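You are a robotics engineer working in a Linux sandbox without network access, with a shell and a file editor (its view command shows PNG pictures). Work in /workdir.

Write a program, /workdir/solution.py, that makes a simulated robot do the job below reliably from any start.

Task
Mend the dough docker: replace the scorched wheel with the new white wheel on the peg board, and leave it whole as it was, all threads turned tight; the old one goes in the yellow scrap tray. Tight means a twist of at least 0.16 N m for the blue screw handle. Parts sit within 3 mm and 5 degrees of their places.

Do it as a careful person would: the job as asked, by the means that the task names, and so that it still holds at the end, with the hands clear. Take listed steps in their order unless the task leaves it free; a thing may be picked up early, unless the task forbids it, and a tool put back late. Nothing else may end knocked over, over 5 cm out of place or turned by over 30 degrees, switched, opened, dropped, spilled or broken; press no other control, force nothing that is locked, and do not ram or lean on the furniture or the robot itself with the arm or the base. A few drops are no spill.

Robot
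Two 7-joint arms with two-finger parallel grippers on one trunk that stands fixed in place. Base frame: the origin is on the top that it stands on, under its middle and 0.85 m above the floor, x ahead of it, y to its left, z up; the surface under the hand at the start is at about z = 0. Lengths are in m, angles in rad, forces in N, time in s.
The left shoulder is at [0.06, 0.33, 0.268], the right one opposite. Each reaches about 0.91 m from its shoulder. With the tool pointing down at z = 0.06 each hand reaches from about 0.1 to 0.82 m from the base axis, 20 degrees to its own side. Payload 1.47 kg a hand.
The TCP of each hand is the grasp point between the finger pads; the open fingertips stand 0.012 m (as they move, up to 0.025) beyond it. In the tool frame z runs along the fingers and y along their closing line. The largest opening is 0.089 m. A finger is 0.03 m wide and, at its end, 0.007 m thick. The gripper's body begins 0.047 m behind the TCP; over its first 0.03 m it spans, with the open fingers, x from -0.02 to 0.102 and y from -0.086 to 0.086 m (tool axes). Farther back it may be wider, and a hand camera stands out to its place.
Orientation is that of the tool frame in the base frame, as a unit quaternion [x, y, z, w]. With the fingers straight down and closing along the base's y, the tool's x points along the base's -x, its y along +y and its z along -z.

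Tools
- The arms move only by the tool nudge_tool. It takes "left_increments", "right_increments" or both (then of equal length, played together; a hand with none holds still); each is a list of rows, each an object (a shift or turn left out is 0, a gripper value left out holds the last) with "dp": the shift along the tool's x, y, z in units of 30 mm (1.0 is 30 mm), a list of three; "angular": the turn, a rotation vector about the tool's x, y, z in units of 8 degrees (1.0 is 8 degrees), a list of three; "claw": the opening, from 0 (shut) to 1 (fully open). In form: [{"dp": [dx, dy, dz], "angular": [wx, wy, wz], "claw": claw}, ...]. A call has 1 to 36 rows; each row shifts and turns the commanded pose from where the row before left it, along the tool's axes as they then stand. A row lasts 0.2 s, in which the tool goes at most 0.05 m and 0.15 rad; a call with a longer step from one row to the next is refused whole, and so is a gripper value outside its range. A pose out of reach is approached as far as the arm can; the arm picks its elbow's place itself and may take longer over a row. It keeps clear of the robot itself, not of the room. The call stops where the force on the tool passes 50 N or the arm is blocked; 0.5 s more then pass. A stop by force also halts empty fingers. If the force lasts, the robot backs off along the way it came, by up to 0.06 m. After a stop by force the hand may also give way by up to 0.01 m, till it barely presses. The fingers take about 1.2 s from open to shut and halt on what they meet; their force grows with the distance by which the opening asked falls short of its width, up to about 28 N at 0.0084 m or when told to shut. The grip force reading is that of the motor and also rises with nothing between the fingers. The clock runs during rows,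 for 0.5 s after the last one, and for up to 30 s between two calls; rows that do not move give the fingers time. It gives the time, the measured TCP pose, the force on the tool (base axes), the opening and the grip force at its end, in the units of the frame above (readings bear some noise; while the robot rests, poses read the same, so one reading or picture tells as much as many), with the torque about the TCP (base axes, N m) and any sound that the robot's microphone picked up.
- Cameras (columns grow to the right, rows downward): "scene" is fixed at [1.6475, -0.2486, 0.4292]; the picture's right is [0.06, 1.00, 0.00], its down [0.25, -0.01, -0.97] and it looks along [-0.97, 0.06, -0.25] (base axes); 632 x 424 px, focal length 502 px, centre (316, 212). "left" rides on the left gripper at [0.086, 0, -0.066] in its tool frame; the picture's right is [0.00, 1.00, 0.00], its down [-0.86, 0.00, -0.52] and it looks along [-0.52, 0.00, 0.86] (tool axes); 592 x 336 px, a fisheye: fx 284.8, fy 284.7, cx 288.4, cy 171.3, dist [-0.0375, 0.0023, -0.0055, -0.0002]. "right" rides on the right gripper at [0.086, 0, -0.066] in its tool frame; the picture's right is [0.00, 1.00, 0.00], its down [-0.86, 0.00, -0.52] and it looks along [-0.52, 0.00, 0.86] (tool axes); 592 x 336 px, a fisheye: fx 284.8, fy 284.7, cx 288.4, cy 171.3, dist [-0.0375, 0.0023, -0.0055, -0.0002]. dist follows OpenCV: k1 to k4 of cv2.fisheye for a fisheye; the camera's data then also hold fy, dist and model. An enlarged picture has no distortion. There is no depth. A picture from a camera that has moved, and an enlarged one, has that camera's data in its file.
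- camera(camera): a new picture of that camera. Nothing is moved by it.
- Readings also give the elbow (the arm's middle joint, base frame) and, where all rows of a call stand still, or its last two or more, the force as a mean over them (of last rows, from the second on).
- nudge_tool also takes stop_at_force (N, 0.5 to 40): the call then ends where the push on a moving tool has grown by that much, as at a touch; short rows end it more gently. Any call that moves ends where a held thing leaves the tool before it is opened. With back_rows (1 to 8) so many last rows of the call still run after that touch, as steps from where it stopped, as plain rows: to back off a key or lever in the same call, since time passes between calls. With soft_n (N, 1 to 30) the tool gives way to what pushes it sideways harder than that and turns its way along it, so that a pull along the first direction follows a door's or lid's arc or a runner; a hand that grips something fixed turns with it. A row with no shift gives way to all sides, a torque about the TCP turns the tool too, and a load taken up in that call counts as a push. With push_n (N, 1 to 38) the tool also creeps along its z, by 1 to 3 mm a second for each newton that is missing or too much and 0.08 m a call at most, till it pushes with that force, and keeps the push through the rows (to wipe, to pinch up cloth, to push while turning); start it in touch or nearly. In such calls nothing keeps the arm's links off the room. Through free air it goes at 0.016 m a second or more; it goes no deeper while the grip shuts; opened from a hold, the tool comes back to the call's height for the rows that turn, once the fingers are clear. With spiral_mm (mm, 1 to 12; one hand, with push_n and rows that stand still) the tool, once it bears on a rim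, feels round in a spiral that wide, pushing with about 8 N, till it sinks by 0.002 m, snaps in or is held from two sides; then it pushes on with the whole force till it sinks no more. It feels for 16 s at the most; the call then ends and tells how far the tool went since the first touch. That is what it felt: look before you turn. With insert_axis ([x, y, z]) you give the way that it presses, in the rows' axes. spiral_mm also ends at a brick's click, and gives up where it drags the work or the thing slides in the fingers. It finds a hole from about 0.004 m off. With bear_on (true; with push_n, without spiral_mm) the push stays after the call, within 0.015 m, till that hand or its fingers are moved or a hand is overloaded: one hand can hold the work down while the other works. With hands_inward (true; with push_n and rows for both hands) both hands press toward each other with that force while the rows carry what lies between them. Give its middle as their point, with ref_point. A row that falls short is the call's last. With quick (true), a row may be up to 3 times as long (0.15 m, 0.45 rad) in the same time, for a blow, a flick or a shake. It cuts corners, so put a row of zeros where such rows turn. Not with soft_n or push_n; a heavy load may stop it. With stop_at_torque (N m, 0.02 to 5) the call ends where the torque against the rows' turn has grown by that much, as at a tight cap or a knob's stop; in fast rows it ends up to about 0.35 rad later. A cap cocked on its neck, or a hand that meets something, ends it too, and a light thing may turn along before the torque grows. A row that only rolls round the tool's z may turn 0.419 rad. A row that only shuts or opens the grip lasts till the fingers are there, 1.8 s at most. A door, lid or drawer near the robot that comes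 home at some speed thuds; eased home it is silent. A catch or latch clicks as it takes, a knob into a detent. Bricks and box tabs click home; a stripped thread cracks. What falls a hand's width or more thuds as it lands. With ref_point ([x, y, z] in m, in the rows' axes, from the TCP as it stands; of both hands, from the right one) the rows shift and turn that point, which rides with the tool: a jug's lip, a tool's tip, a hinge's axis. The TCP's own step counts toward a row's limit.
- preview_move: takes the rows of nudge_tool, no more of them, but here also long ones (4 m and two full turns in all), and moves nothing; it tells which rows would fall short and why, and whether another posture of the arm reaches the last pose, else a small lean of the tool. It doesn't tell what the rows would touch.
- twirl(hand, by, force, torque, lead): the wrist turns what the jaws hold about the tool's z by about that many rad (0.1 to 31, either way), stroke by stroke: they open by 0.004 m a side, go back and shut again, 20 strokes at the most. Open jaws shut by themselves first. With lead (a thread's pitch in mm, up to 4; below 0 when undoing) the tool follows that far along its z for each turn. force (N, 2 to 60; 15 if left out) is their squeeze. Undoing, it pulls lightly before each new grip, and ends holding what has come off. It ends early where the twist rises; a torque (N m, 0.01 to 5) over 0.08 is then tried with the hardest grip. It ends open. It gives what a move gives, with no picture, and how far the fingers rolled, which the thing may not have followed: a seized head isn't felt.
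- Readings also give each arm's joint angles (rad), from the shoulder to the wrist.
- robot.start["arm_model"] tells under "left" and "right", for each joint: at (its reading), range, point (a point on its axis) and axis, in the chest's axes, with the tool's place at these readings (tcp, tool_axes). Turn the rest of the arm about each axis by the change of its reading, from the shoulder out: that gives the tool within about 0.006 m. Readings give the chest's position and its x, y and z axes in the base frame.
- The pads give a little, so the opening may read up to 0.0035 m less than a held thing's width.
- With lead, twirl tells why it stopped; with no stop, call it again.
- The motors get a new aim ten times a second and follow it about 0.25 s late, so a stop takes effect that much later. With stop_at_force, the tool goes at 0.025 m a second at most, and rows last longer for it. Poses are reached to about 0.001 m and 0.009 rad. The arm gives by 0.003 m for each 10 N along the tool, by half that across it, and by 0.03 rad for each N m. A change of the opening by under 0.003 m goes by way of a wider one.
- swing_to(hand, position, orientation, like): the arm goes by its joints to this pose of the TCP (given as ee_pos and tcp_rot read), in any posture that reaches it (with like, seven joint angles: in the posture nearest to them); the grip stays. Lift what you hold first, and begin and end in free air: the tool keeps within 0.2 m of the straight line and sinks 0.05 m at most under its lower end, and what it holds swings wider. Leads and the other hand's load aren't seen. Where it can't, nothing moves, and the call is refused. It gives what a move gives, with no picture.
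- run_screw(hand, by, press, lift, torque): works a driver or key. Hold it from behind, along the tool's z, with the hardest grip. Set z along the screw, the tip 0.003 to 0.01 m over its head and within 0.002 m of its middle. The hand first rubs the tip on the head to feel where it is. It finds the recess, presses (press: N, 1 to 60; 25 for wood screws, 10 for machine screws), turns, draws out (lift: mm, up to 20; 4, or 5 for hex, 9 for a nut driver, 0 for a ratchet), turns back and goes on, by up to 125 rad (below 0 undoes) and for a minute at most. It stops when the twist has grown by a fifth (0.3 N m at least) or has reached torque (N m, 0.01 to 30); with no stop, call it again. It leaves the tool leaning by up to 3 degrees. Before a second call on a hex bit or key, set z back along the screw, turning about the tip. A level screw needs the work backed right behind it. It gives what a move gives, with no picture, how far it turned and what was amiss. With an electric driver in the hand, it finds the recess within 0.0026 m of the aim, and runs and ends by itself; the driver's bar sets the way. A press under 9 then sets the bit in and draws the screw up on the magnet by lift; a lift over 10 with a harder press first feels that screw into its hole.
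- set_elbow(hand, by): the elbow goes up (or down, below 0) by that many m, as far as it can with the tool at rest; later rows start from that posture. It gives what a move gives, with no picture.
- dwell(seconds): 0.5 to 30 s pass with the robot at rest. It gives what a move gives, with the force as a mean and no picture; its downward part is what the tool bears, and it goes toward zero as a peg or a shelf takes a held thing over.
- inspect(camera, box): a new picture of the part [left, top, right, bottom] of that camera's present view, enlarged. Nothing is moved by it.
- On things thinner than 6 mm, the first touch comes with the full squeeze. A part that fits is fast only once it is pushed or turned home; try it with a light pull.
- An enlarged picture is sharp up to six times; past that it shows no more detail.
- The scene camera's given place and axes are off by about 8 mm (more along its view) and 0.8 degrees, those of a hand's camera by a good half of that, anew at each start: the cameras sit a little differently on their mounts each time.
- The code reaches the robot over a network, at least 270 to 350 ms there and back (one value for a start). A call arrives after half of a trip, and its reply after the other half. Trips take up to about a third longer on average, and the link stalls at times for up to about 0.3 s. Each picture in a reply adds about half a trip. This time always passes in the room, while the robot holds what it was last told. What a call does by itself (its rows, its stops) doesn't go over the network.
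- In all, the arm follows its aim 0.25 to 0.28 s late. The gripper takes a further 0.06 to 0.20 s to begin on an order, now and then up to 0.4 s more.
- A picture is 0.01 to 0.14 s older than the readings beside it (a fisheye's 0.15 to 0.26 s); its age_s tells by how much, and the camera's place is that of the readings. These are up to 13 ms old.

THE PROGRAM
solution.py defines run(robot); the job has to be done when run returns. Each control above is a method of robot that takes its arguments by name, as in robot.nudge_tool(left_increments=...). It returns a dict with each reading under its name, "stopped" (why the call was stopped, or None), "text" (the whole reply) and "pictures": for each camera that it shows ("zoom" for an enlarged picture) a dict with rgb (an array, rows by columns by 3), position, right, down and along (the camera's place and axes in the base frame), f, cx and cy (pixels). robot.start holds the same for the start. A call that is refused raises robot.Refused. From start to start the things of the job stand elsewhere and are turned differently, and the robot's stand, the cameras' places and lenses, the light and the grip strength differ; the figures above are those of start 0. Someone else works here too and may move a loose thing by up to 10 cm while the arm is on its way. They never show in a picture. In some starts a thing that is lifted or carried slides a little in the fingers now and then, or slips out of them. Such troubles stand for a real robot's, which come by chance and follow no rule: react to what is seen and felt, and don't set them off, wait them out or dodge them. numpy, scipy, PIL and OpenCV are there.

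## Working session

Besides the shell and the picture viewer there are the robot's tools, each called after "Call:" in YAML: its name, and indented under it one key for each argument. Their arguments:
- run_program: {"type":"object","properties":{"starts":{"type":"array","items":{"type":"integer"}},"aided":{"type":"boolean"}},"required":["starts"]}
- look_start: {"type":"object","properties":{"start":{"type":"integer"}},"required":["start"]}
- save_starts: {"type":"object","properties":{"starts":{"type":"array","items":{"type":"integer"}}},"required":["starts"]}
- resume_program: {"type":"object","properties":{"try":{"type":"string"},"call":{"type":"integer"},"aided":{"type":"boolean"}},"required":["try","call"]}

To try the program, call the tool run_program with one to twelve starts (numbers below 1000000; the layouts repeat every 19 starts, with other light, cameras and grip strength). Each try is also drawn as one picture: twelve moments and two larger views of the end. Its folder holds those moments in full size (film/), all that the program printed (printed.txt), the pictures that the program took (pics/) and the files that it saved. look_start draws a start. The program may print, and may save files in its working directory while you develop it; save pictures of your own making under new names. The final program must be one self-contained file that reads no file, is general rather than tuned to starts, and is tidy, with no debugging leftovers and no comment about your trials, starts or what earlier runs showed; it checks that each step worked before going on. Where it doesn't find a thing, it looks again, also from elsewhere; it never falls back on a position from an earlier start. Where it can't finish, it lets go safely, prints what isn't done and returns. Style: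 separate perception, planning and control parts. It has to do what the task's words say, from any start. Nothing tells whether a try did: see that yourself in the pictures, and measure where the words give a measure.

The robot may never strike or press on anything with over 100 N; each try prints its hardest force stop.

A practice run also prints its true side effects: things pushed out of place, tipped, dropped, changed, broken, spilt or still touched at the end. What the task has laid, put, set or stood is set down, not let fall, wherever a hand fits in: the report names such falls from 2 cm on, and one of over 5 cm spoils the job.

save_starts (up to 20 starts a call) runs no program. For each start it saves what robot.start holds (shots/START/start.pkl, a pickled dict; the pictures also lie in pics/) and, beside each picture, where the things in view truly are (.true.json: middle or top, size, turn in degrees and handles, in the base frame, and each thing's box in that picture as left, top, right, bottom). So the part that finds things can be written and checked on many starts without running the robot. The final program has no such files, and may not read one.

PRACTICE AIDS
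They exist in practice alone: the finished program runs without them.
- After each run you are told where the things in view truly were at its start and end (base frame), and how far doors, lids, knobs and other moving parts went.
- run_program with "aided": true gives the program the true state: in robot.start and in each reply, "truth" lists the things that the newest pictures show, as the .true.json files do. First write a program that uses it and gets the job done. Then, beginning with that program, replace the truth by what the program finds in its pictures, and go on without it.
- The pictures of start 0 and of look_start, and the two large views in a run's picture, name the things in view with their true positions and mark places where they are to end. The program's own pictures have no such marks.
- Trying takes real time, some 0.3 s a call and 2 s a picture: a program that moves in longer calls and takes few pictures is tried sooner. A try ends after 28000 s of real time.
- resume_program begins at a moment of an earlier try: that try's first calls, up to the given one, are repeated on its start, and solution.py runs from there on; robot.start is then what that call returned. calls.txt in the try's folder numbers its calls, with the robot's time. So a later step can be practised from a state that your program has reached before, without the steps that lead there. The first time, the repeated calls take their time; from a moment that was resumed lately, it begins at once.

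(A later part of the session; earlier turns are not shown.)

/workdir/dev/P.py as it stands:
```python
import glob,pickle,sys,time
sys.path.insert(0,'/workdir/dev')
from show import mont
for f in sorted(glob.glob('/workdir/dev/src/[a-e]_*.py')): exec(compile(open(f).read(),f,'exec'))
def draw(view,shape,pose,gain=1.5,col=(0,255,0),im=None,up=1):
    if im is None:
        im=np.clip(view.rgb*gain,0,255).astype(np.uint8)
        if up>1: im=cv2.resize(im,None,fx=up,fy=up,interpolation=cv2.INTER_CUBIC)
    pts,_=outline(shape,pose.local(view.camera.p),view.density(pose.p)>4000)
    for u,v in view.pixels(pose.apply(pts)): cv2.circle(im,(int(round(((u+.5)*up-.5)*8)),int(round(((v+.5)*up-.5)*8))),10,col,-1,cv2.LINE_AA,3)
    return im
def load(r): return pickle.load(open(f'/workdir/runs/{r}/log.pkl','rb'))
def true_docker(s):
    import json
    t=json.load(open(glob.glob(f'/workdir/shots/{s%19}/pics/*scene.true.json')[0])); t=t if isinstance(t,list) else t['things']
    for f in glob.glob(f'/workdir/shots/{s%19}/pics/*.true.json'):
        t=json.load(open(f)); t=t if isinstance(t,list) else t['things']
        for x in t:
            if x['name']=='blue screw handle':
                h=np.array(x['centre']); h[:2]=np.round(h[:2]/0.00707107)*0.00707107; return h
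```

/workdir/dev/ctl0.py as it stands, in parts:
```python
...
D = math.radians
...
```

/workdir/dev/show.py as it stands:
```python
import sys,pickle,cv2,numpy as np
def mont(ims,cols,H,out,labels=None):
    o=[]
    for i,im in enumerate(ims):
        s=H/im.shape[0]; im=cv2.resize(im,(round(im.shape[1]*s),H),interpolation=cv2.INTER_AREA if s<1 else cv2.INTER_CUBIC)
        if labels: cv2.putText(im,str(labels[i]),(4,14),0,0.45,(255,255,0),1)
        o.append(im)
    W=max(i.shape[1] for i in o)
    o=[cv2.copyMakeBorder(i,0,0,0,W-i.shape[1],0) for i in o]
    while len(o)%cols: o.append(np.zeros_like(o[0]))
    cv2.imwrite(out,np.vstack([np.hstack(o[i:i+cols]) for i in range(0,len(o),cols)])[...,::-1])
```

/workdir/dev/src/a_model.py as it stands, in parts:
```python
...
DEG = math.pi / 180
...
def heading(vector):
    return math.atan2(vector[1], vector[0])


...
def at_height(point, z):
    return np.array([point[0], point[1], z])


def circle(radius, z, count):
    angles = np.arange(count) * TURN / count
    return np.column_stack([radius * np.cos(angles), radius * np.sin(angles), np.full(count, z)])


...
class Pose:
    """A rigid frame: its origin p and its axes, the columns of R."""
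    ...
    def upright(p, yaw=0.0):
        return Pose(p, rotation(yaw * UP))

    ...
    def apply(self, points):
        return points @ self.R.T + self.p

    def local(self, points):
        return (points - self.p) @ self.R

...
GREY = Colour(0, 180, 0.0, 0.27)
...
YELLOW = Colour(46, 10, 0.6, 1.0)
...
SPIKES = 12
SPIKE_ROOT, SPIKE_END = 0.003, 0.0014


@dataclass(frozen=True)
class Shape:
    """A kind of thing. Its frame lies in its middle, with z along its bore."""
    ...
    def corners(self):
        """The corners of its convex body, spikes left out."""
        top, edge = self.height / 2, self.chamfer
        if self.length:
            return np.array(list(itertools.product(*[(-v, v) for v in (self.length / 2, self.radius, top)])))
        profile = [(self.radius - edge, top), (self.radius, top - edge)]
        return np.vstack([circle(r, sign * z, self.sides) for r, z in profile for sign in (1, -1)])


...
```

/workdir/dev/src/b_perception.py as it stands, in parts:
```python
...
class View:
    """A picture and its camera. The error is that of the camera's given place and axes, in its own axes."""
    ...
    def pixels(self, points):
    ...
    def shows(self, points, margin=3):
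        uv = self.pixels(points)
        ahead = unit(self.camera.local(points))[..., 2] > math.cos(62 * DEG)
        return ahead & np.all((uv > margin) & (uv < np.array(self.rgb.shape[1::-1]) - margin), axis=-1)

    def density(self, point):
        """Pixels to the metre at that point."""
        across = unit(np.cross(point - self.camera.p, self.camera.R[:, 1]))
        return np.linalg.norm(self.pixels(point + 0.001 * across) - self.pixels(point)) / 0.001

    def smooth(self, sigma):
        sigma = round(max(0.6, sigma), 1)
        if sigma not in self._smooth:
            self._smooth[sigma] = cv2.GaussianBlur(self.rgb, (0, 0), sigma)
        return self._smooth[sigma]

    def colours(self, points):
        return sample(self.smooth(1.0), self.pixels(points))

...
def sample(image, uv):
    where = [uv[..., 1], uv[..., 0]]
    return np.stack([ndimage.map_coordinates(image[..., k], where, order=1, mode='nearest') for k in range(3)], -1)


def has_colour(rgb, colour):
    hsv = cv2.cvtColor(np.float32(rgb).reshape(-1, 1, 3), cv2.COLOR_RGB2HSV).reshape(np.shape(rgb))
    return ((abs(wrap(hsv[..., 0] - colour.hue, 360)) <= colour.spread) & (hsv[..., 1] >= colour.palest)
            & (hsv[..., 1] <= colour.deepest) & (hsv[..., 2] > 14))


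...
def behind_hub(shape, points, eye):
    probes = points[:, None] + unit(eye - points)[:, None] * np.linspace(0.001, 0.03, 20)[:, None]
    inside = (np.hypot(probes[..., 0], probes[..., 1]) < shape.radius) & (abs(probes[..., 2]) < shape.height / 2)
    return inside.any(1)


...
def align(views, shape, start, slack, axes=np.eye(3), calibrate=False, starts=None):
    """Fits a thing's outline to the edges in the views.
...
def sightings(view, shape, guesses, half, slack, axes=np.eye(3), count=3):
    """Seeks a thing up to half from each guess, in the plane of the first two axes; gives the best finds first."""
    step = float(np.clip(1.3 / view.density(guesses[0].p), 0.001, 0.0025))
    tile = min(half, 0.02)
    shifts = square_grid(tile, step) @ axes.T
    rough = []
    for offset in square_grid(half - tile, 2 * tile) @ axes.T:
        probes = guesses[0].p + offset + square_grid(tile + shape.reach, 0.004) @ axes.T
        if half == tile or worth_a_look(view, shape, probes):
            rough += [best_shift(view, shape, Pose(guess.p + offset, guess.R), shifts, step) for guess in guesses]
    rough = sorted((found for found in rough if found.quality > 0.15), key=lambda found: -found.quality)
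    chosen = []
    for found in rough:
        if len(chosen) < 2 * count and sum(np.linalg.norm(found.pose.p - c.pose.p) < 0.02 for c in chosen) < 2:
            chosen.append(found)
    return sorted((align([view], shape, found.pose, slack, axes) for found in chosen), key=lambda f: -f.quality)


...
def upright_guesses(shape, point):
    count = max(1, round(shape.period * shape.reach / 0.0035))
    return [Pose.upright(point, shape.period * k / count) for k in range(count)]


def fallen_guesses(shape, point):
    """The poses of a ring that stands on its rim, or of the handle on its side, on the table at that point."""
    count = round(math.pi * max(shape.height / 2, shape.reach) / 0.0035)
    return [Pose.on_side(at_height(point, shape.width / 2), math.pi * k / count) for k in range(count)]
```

```bash
cd /workdir/dev; cat > t7.py <<'E'
from P import *
SH=[(COLLAR,'steel collar',0.006),(WHEEL,'white wheel',0.0069),(WHEEL,'white wheel',0.027),(SPACER,'red spacer',0.006),(HANDLE,'blue screw handle',0.037),(TRAY,'yellow scrap tray',0.0125)]
for r in ('008_start1','008_start3','008_start5','008_start8','008_start9','008_start11','007_start7'):
    e=[e for e in load(r) if e['tag']=='overview'][0]; v=View(e['pic'])
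    print(r)
    for sh,name,z in SH:
        T=[np.array(t['centre']) for t in e['truth'] if t['name']==name and t['centre'][2]<0.05]
        t=time.time(); c=np.array([0.42,0,z])
        g=upright_guesses(sh,c); f=sightings(v,sh,g,0.34,[.004,.004,.002,0,0,.1],count=3); t1=time.time()-t
        d=lambda x: round(min([np.linalg.norm(x.pose.p-p) for p in T]+[9.999])*1e3)
        s=f'  {name[-6:]} {z} {[(round(x.quality,2),d(x)) for x in f[:5]]} {t1:.1f}s'
        if sh is not TRAY and z!=0.027 and r in('008_start1','008_start9'):
            t=time.time(); f=sightings(v,sh,fallen_guesses(sh,c),0.34,[.004,.004,.002,0,0,.1],count=2); s+=f' fallen {[(round(x.quality,2),d(x)) for x in f[:4]]} {time.time()-t:.1f}s'
        print(s)
E
python3 t7.py
```

```text
008_start1
  collar 0.006 [(0.79, 6), (0.63, 115), (0.61, 205), (0.44, 363), (0.37, 205)] 1.1s fallen [(0.55, 363), (0.54, 159), (0.51, 388), (0.48, 421)] 10.1s
   wheel 0.0069 [(0.82, 6), (0.82, 6), (0.65, 21), (0.6, 21), (0.29, 486)] 3.8s fallen [(0.52, 425), (0.45, 319), (0.44, 302), (0.44, 298)] 23.3s
   wheel 0.027 [(0.76, 4), (0.75, 21), (0.75, 4), (0.43, 21), (0.28, 463)] 4.0s
  spacer 0.006 [(0.89, 4), (0.89, 4), (0.3, 374), (0.3, 298), (0.26, 309)] 0.3s fallen [(0.56, 8), (0.51, 8), (0.5, 364), (0.47, 363)] 0.6s
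  handle 0.037 [(0.74, 6), (0.67, 7), (0.28, 30), (0.28, 30)] 0.4s fallen [(0.42, 25), (0.42, 25), (0.39, 38), (0.38, 36)] 1.1s
  p tray 0.0125 [(0.29, 9999), (0.24, 9999), (0.23, 9999), (0.17, 9999), (0.14, 9999)] 4.8s
008_start3
  collar 0.006 [(0.84, 7), (0.68, 191), (0.55, 52), (0.53, 53), (0.52, 271)] 0.9s
   wheel 0.0069 [(0.8, 21), (0.77, 7), (0.46, 7), (0.42, 21), (0.27, 61)] 3.5s
   wheel 0.027 [(0.8, 8), (0.75, 21), (0.47, 8), (0.4, 20), (0.3, 59)] 3.7s
  spacer 0.006 [(0.87, 7), (0.82, 9), (0.33, 248), (0.31, 183), (0.3, 181)] 0.3s
  handle 0.037 [(0.83, 9), (0.83, 9)] 0.3s
  p tray 0.0125 [(0.56, 9999), (0.5, 9999), (0.35, 9999), (0.29, 9999), (0.23, 9999)] 6.7s
008_start5
  collar 0.006 [(0.8, 6), (0.72, 258), (0.57, 123), (0.52, 305), (0.42, 313)] 1.1s
   wheel 0.0069 [(0.81, 7), (0.81, 7), (0.79, 22), (0.78, 22), (0.26, 243)] 4.2s
   wheel 0.027 [(0.79, 6), (0.79, 6), (0.68, 21), (0.66, 21), (0.27, 125)] 4.0s
  spacer 0.006 [(0.89, 7), (0.44, 0), (0.36, 289), (0.35, 289), (0.32, 216)] 0.3s
  handle 0.037 [(0.81, 7), (0.74, 8), (0.12, 20)] 0.3s
  p tray 0.0125 [(0.59, 9999), (0.59, 9999), (0.37, 9999), (0.34, 9999), (0.29, 9999)] 6.5s
008_start8
  collar 0.006 [(0.7, 212), (0.69, 5), (0.69, 212), (0.54, 126), (0.43, 189)] 0.9s
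   wheel 0.0069 [(0.79, 23), (0.61, 5), (0.6, 5), (0.5, 22), (0.36, 240)] 3.3s
   wheel 0.027 [(0.81, 6), (0.8, 6), (0.62, 21), (0.44, 21), (0.35, 205)] 3.7s
  spacer 0.006 [(0.89, 5), (0.89, 6), (0.34, 358), (0.3, 288), (0.3, 277)] 0.3s
  handle 0.037 [(0.68, 5), (0.64, 5)] 0.3s
  p tray 0.0125 [] 2.4s
008_start9
  collar 0.006 [(0.8, 5), (0.75, 3), (0.65, 282), (0.58, 137), (0.54, 293)] 0.8s fallen [(0.56, 166), (0.47, 237), (0.47, 227), (0.32, 150)] 7.9s
   wheel 0.0069 [(0.77, 6), (0.77, 6), (0.6, 21), (0.43, 21), (0.3, 521)] 3.1s fallen [(0.49, 347), (0.45, 242), (0.43, 353), (0.43, 121)] 18.2s
   wheel 0.027 [(0.72, 20), (0.71, 20), (0.7, 6), (0.66, 6), (0.27, 498)] 3.2s
  spacer 0.006 [(0.89, 6), (0.83, 5), (0.34, 228), (0.31, 160), (0.29, 166)] 0.3s fallen [(0.61, 10), (0.6, 10), (0.41, 221), (0.39, 160)] 0.6s
  handle 0.037 [(0.8, 5), (0.7, 4)] 0.3s fallen [(0.26, 27), (0.22, 27), (0.22, 26), (0.2, 26)] 0.7s
  p tray 0.0125 [(0.43, 9999), (0.42, 9999), (0.32, 9999), (0.31, 9999), (0.28, 9999)] 6.3s
008_start11
  collar 0.006 [(0.86, 4), (0.69, 179), (0.62, 99), (0.44, 308), (0.44, 248)] 1.1s
   wheel 0.0069 [(0.72, 4), (0.7, 20), (0.51, 20), (0.43, 4), (0.18, 89)] 4.2s
   wheel 0.027 [(0.77, 4), (0.76, 3), (0.72, 21), (0.39, 22), (0.23, 428)] 4.4s
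  spacer 0.006 [(0.89, 4), (0.34, 428), (0.34, 383), (0.2, 387), (0.18, 390)] 0.3s
  handle 0.037 [(0.82, 5), (0.8, 4)] 0.3s
  p tray 0.0125 [(0.61, 9999), (0.61, 9999), (0.44, 9999), (0.44, 9999), (0.42, 9999)] 6.7s
007_start7
  collar 0.006 [(0.82, 9), (0.76, 362), (0.69, 133), (0.69, 133), (0.57, 360)] 1.2s
   wheel 0.0069 [(0.82, 8), (0.8, 8), (0.69, 25), (0.46, 23), (0.27, 264)] 4.5s
   wheel 0.027 [(0.75, 22), (0.73, 22), (0.73, 7), (0.7, 7), (0.29, 251)] 4.5s
  spacer 0.006 [(0.88, 7), (0.35, 340), (0.35, 337), (0.32, 290), (0.26, 12)] 0.3s
  handle 0.037 [(0.7, 7), (0.66, 9)] 0.2s
  p tray 0.0125 [(0.56, 9999), (0.56, 9999), (0.41, 9999), (0.39, 9999), (0.37, 9999)] 7.2s
```

```bash
cd /workdir/dev; cat > t8.py <<'E'
from P import *
ims=[];lab=[]
for r,sh,name in (('008_start0',SPACER,'red spacer'),('008_start9',COLLAR,'steel collar')):
    n=0
    for e in load(r):
        T=[t for t in e['truth'] if t['name']==name and t['tilt']>60]
        if not T: continue
        t=T[0]; v=View(e['pic']); c=np.array(t['centre'])
        if not v.shows(c,20): continue
        f=sightings(v,sh,fallen_guesses(sh,c),0.06,[.004,.004,.001,0,0,.1],count=2); u=sightings(v,sh,upright_guesses(sh,at_height(c,.006)),0.06,[.004,.004,.001,0,0,.1],count=2)
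        print(r,e['tag'],t['centre'],t['yaw'],round(np.linalg.norm(v.camera.p-c),2),[(round(x.quality,2),round(np.linalg.norm(x.pose.p-c)*1e3),round(heading(x.pose.R[:,2])/DEG)) for x in f[:4]],[(round(x.quality,2),round(np.linalg.norm(x.pose.p-c)*1e3)) for x in u[:2]])
        if f and n<3:
            n+=1; uv=v.pixels(c)*3; im=draw(v,sh,f[0].pose,up=3); x,y=np.clip(uv.astype(int),150,[im.shape[1]-150,im.shape[0]-150]); ims.append(im[y-150:y+150,x-150:x+150]); lab.append(e['tag'])
err=pickle.load(open('/workdir/tmp/err.pkl','rb'))
for s in (6,7,10,15,16):
  for r,tag in (('006','tray_full'),('006','tray_near'),('007','tray_full')):
    e=[e for e in load(f'{r}_start{s}') if e['tag']==tag][0]; v=View(e['pic'],err[s,'right']); c=at_height([t for t in e['truth'] if t['name']=='docker scrap'][0]['top'],0.0125)
    t=time.time(); f=sightings(v,TRAY,upright_guesses(TRAY,c+[.03,.02,0]),0.1,[.004,.004,0,0,0,.1],count=1)
    print(s,r,tag,[(round(x.quality,2),np.round((x.pose.p-c)*1e3,1),round(x.pose.yaw/DEG)) for x in f[:2]],round(time.time()-t,1))
    if s==7: im=draw(v,TRAY,f[0].pose,up=2); uv=v.pixels(c)*2; x,y=np.clip(uv.astype(int),220,[im.shape[1]-220,im.shape[0]-220]); ims.append(im[y-220:y+220,x-220:x+220]); lab.append(tag)
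mont(ims,4,400,'/workdir/tmp/m.png',lab)
E
python3 t8.py
```

```text
008_start0 table_spacer_full [0.439, -0.056, 0.013] 146.0 0.44 [(0.79, 5, 61), (0.76, 5, 50)] [(0.63, 9)]
008_start0 overview [0.439, -0.056, 0.013] 146.0 0.58 [(0.7, 6, 59), (0.65, 6, 89)] [(0.65, 9)]
008_start0 again_spacer_full [0.439, -0.056, 0.013] 146.0 0.4 [(0.81, 6, 59), (0.64, 8, 73)] [(0.46, 9)]
008_start0 between_spacer [0.439, -0.056, 0.013] 146.0 0.25 [(0.8, 5, 56), (0.22, 9, 77)] [(0.19, 16)]
008_start0 again_wheel_full [0.439, -0.056, 0.013] 146.0 0.27 [(0.84, 5, 60), (0.62, 12, 77)] [(0.3, 9)]
008_start0 between_wheel [0.439, -0.056, 0.013] 146.0 0.28 [(0.81, 5, 57), (0.46, 6, 49)] [(0.26, 7)]
008_start0 again_collar_full [0.439, -0.056, 0.013] 146.0 0.34 [(0.81, 5, 59), (0.59, 12, 105)] [(0.44, 13)]
6 006 tray_full [(0.82, array([-2.7, -2.1,  0. ]), 135), (0.81, array([-3.2, -2.5,  0. ]), 134)] 4.9
6 006 tray_near [(0.62, array([-0.6, -7.2,  0. ]), 134), (0.57, array([-3.9, -5. ,  0. ]), 130)] 10.2
6 007 tray_full [(0.73, array([-0.2, -2.2,  0. ]), 134), (0.59, array([ 0.2, -1. ,  0. ]), 131)] 11.5
7 006 tray_full [(0.84, array([-4.1, -2.3,  0. ]), 134), (0.84, array([-4.1, -1.4,  0. ]), 136)] 5.0
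7 006 tray_near [(0.62, array([-4.2, -2.6,  0. ]), 131), (0.61, array([-6.7, -0.7,  0. ]), 134)] 10.6
7 007 tray_full [(0.73, array([-0.8, -1.2,  0. ]), 134), (0.63, array([-1. , -0.3,  0. ]), 132)] 12.9
10 006 tray_full [(0.81, array([-3.2, -1.6,  0. ]), 134), (0.81, array([-3.2, -1.6,  0. ]), 134)] 5.2
10 006 tray_near [(0.58, array([-2.8, -4.2,  0. ]), 130), (0.52, array([ 4.5, -8.9,  0. ]), 132)] 11.8
10 007 tray_full [(0.71, array([-0.5, -1.3,  0. ]), 133), (0.68, array([-0.4, -1.2,  0. ]), 133)] 11.8
15 006 tray_full [(0.82, array([-2.2, -1.7,  0. ]), 134), (0.82, array([-2.3, -1.8,  0. ]), 135)] 5.4
15 006 tray_near [(0.63, array([-2.3, -2.5,  0. ]), 131), (0.62, array([-4.6, -0.6,  0. ]), 135)] 11.3
15 007 tray_full [(0.71, array([ 0.3, -1.8,  0. ]), 134), (0.64, array([ 0.4, -1.2,  0. ]), 132)] 14.8
16 006 tray_full [(0.81, array([-2.5, -2.5,  0. ]), 134), (0.79, array([-3.3, -1.6,  0. ]), 134)] 6.5
16 006 tray_near [(0.72, array([-1.6, -5. ,  0. ]), 134), (0.65, array([-1.6, -6.1,  0. ]), 131)] 11.0
16 007 tray_full [(0.79, array([ 1.5, -2. ,  0. ]), 133), (0.76, array([ 1.3, -2.2,  0. ]), 134)] 12.2
```

View /workdir/tmp/m.png

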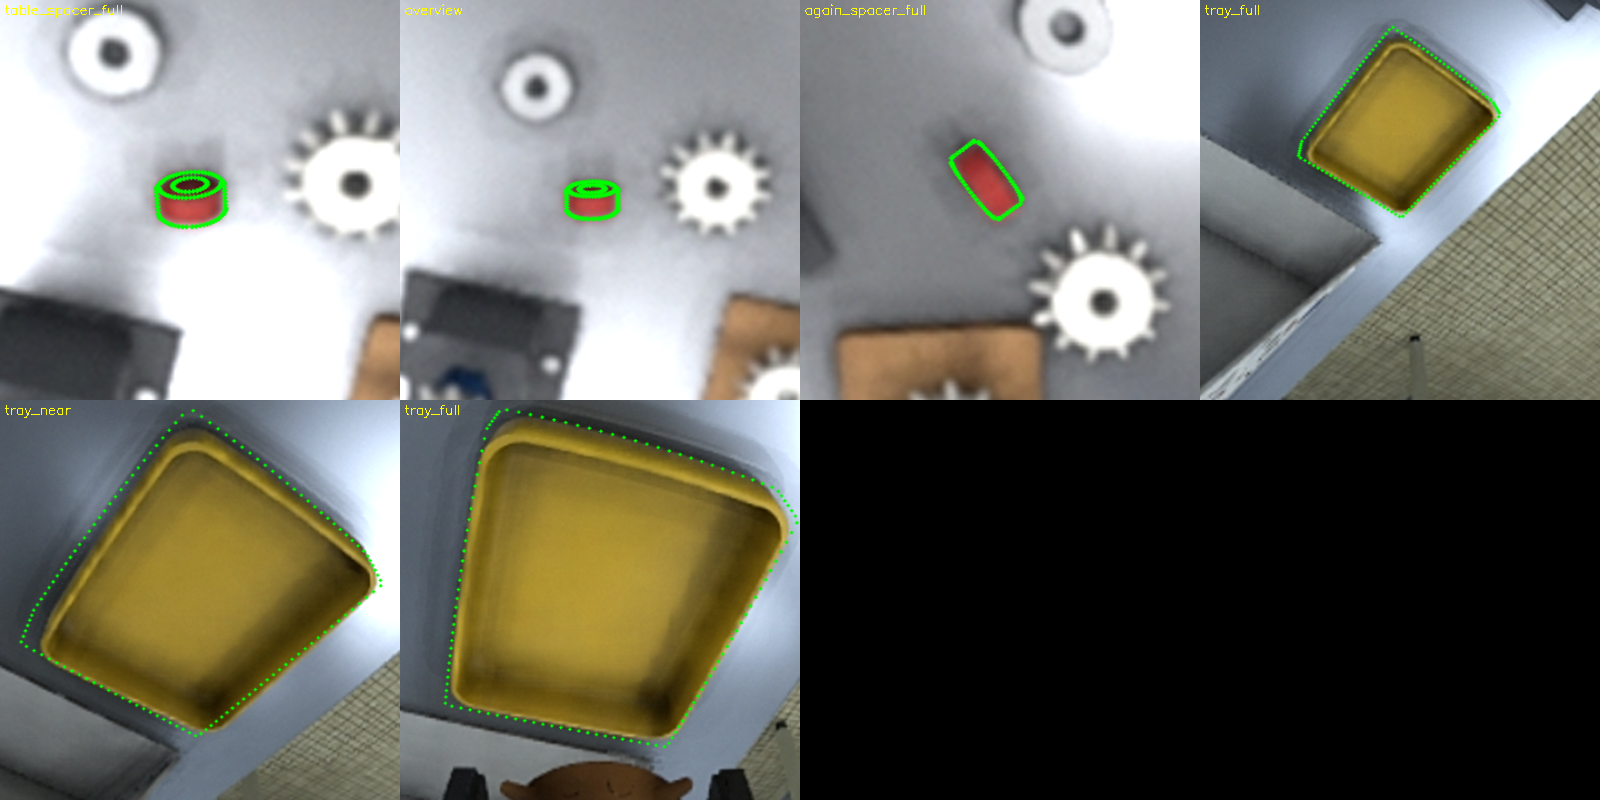

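```bash
cd /workdir/dev; python3 - <<'E'
a=open('src/a_model.py').read()
a=a.replace('''            return np.array(list(itertools.product(*[(-v, v) for v in (self.length / 2, self.radius, top)])))
''','''            bends = itertools.product(*[(TRAY_BEND - v, v - TRAY_BEND) for v in (self.length / 2, self.radius)], [0])
            return np.vstack([circle(r, z, 16) + bend for bend in bends
                              for r, z in ((TRAY_BEND, top - edge), (TRAY_BEND - TRAY_SLOPE, -top))])
''')
a=a.replace("SPIKE_ROOT, SPIKE_END = 0.003, 0.0014\n","SPIKE_ROOT, SPIKE_END = 0.003, 0.0014\nTRAY_BEND, TRAY_SLOPE = 0.012, 0.004\n")
open('src/a_model.py','w').write(a)
b=open('src/b_perception.py').read()
b=b.replace("step = float(np.clip(1.3 / view.density(guesses[0].p), 0.001, 0.0025))","step = min(0.0025, max(0.001, shape.reach / 25, 1.3 / view.density(guesses[0].p)))")
b=b.replace("count = max(1, round(shape.period * shape.reach / 0.0035))","count = max(1, round(shape.period / max(0.1, 0.0035 / shape.reach)))")
open('src/b_perception.py','w').write(b)
E
cat > t9.py <<'E'
import P
from P import *
err=pickle.load(open('/workdir/tmp/err.pkl','rb')); D=[]
for s in (6,7,10,15,16):
  for r,tag in (('006','tray_full'),('006','tray_near'),('007','tray_full')):
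    e=[e for e in load(f'{r}_start{s}') if e['tag']==tag][0]; v=View(e['pic'],err[s,'right']); c=at_height([t for t in e['truth'] if t['name']=='docker scrap'][0]['top'],0.0125); D.append((v,c))
for bend in (0.010,0.012,0.015):
  for slope in (0.003,0.005,0.007,0.009):
   for shrink in (0,0.001):
    P.TRAY_BEND,P.TRAY_SLOPE=bend,slope; sh=Shape(radius=0.05-shrink, length=0.12-2*shrink, height=0.025, colour=YELLOW)
    A=[align([v],sh,Pose.upright(c,135*DEG),[.004,.004,0,0,0,.1]) for v,c in D]
    print(bend,slope,shrink,np.round(np.mean([a.quality for a in A]),3),np.round(np.mean([a.pose.p-c for a,(v,c) in zip(A,D)],0)*1e3,1))
E
python3 t9.py | sort -k4,4 -r | head -8
```

```text
0.012 0.009 0 0.929 [-0.5 -0.2  0. ]
0.012 0.007 0 0.929 [-0.4 -0.2  0. ]
0.01 0.007 0 0.926 [-0.3 -0.2  0. ]
0.01 0.009 0 0.924 [-0.3 -0.1  0. ]
0.012 0.005 0 0.92 [-0.2 -0.2  0. ]
0.01 0.009 0.001 0.918 [-0.4 -0.5  0. ]
0.012 0.009 0.001 0.916 [-0.5 -0.5  0. ]
0.01 0.005 0 0.912 [-0.2 -0.2  0. ]
```

```bash
cd /workdir/dev; sed -i 's/TRAY_BEND, TRAY_SLOPE = 0.012, 0.004/TRAY_BEND, TRAY_SLOPE = 0.012, 0.007/' src/a_model.py; cat >> src/b_perception.py <<'E'


def has_dark_middle(view, shape, pose):
    """Does the face that a thing turns to the camera show a hole?"""
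    face = math.copysign(shape.height / 2, pose.local(view.camera.p)[2])
    middle, around = (view.colours(pose.apply(circle(r, face, 12))).sum(1) for r in (0.002, 0.0095))
    return np.median(middle) < 0.72 * np.median(around)


def spikes_present(view, shape, pose):
    """The numbers of those spikes of a coloured wheel that are still there."""
    outward = circle(1.0, 0.0, SPIKES)
    tips = np.array([outward * r for r in np.linspace(shape.spike_tip - 0.003, shape.spike_tip - 0.001, 3)])
    coloured = has_colour(view.colours(pose.apply(tips)), shape.colour).mean(0) > 0.5
    return np.flatnonzero(coloured & ~behind_hub(shape, tips[1], pose.local(view.camera.p)))


class TableMap:
    """Where the table top has been seen bare."""
    STEP = 0.005

    def __init__(self):
        x, y = np.meshgrid(np.arange(0.0, 0.9, self.STEP), np.arange(-0.6, 0.6, self.STEP), indexing='ij')
        self.points = np.stack([x, y, np.zeros_like(x)], -1)
        self.bare = np.zeros(x.shape, bool)

    def add(self, view):
        sharp, soft = view.smooth(0.8).mean(2), view.smooth(2.5).mean(2)
        plain = (abs(sharp - soft) < 2.5 + 0.02 * soft) & (soft > 30) & has_colour(view.smooth(1.0), GREY)
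        seen = view.shows(self.points)
        column, row = np.rint(view.pixels(self.points[seen])).astype(int).T
        bare = np.zeros_like(self.bare)
        bare[seen] = ndimage.binary_erosion(plain)[row, column]
        patches, count = ndimage.label(ndimage.binary_erosion(bare, iterations=3))
        if count:
            widest = patches == 1 + np.argmax(np.bincount(patches.ravel())[1:])
            self.bare |= ndimage.binary_dilation(widest, iterations=4) & bare

    def open_places(self):
        """Bare points, a centimetre apart, and how far each is from anything else."""
        room = ndimage.distance_transform_edt(self.bare)[::2, ::2] * self.STEP
        return self.points[::2, ::2][room > 0], room[room > 0]
E
cat > t10.py <<'E'
from P import *
ims=[]
for s in (2,6,7,10,15,16):
    L=load(f'006_start{s}'); v=View([e for e in L if e['tag']=='overview'][0]['pic']); m=TableMap(); m.add(v)
    im=sample(v.rgb,v.pixels(m.points))*1.3; im[~v.shows(m.points)]=0; im[m.bare]=im[m.bare]*[0.7,1.1,0.7]
    ims.append(np.clip(im,0,255).astype(np.uint8)[::-1,::-1].copy())
mont(ims,3,450,'/workdir/tmp/m.png')
for s in range(19):
    import json
    P=set()
    for f in glob.glob(f'/workdir/shots/{s}/pics/*.true.json'):
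        for x in json.load(open(f))['things']:
            if x['name']=='white wheel' and x['centre'][2]<0.05: P.add(tuple(x['centre'][:2]))
    print(s,np.round(true_docker(s)[:2],3),P,end=' | ')
E
python3 t10.py
```

```text
0 [ 0.537 -0.014] {(0.403, 0.084)} | 1 [ 0.537 -0.014] {(0.473, 0.081)} | 2 [0.608 0.057] {(0.44, 0.122)} | 3 [0.431 0.021] {(0.316, 0.076)} | 4 [0.608 0.057] {(0.396, 0.099)} | 5 [0.431 0.021] {(0.317, 0.128)} | 6 [ 0.467 -0.014] {(0.281, -0.001)} | 7 [0.431 0.021] {(0.26, 0.209)} | 8 [0.608 0.057] {(0.432, 0.032)} | 9 [ 0.467 -0.014] {(0.317, 0.159)} | 10 [0.608 0.057] {(0.442, 0.152)} | 11 [ 0.431 -0.049] {(0.295, 0.005)} | 12 [0.608 0.057] {(0.437, 0.087)} | 13 [ 0.537 -0.014] {(0.366, 0.027)} | 14 [0.608 0.057] {(0.401, 0.076)} | 15 [ 0.396 -0.014] {(0.167, 0.083)} | 16 [ 0.502 -0.049] {(0.335, 0.11)} | 17 [0.608 0.057] {(0.447, 0.042)} | 18 [ 0.467 -0.014] {(0.336, 0.107)} | 
```

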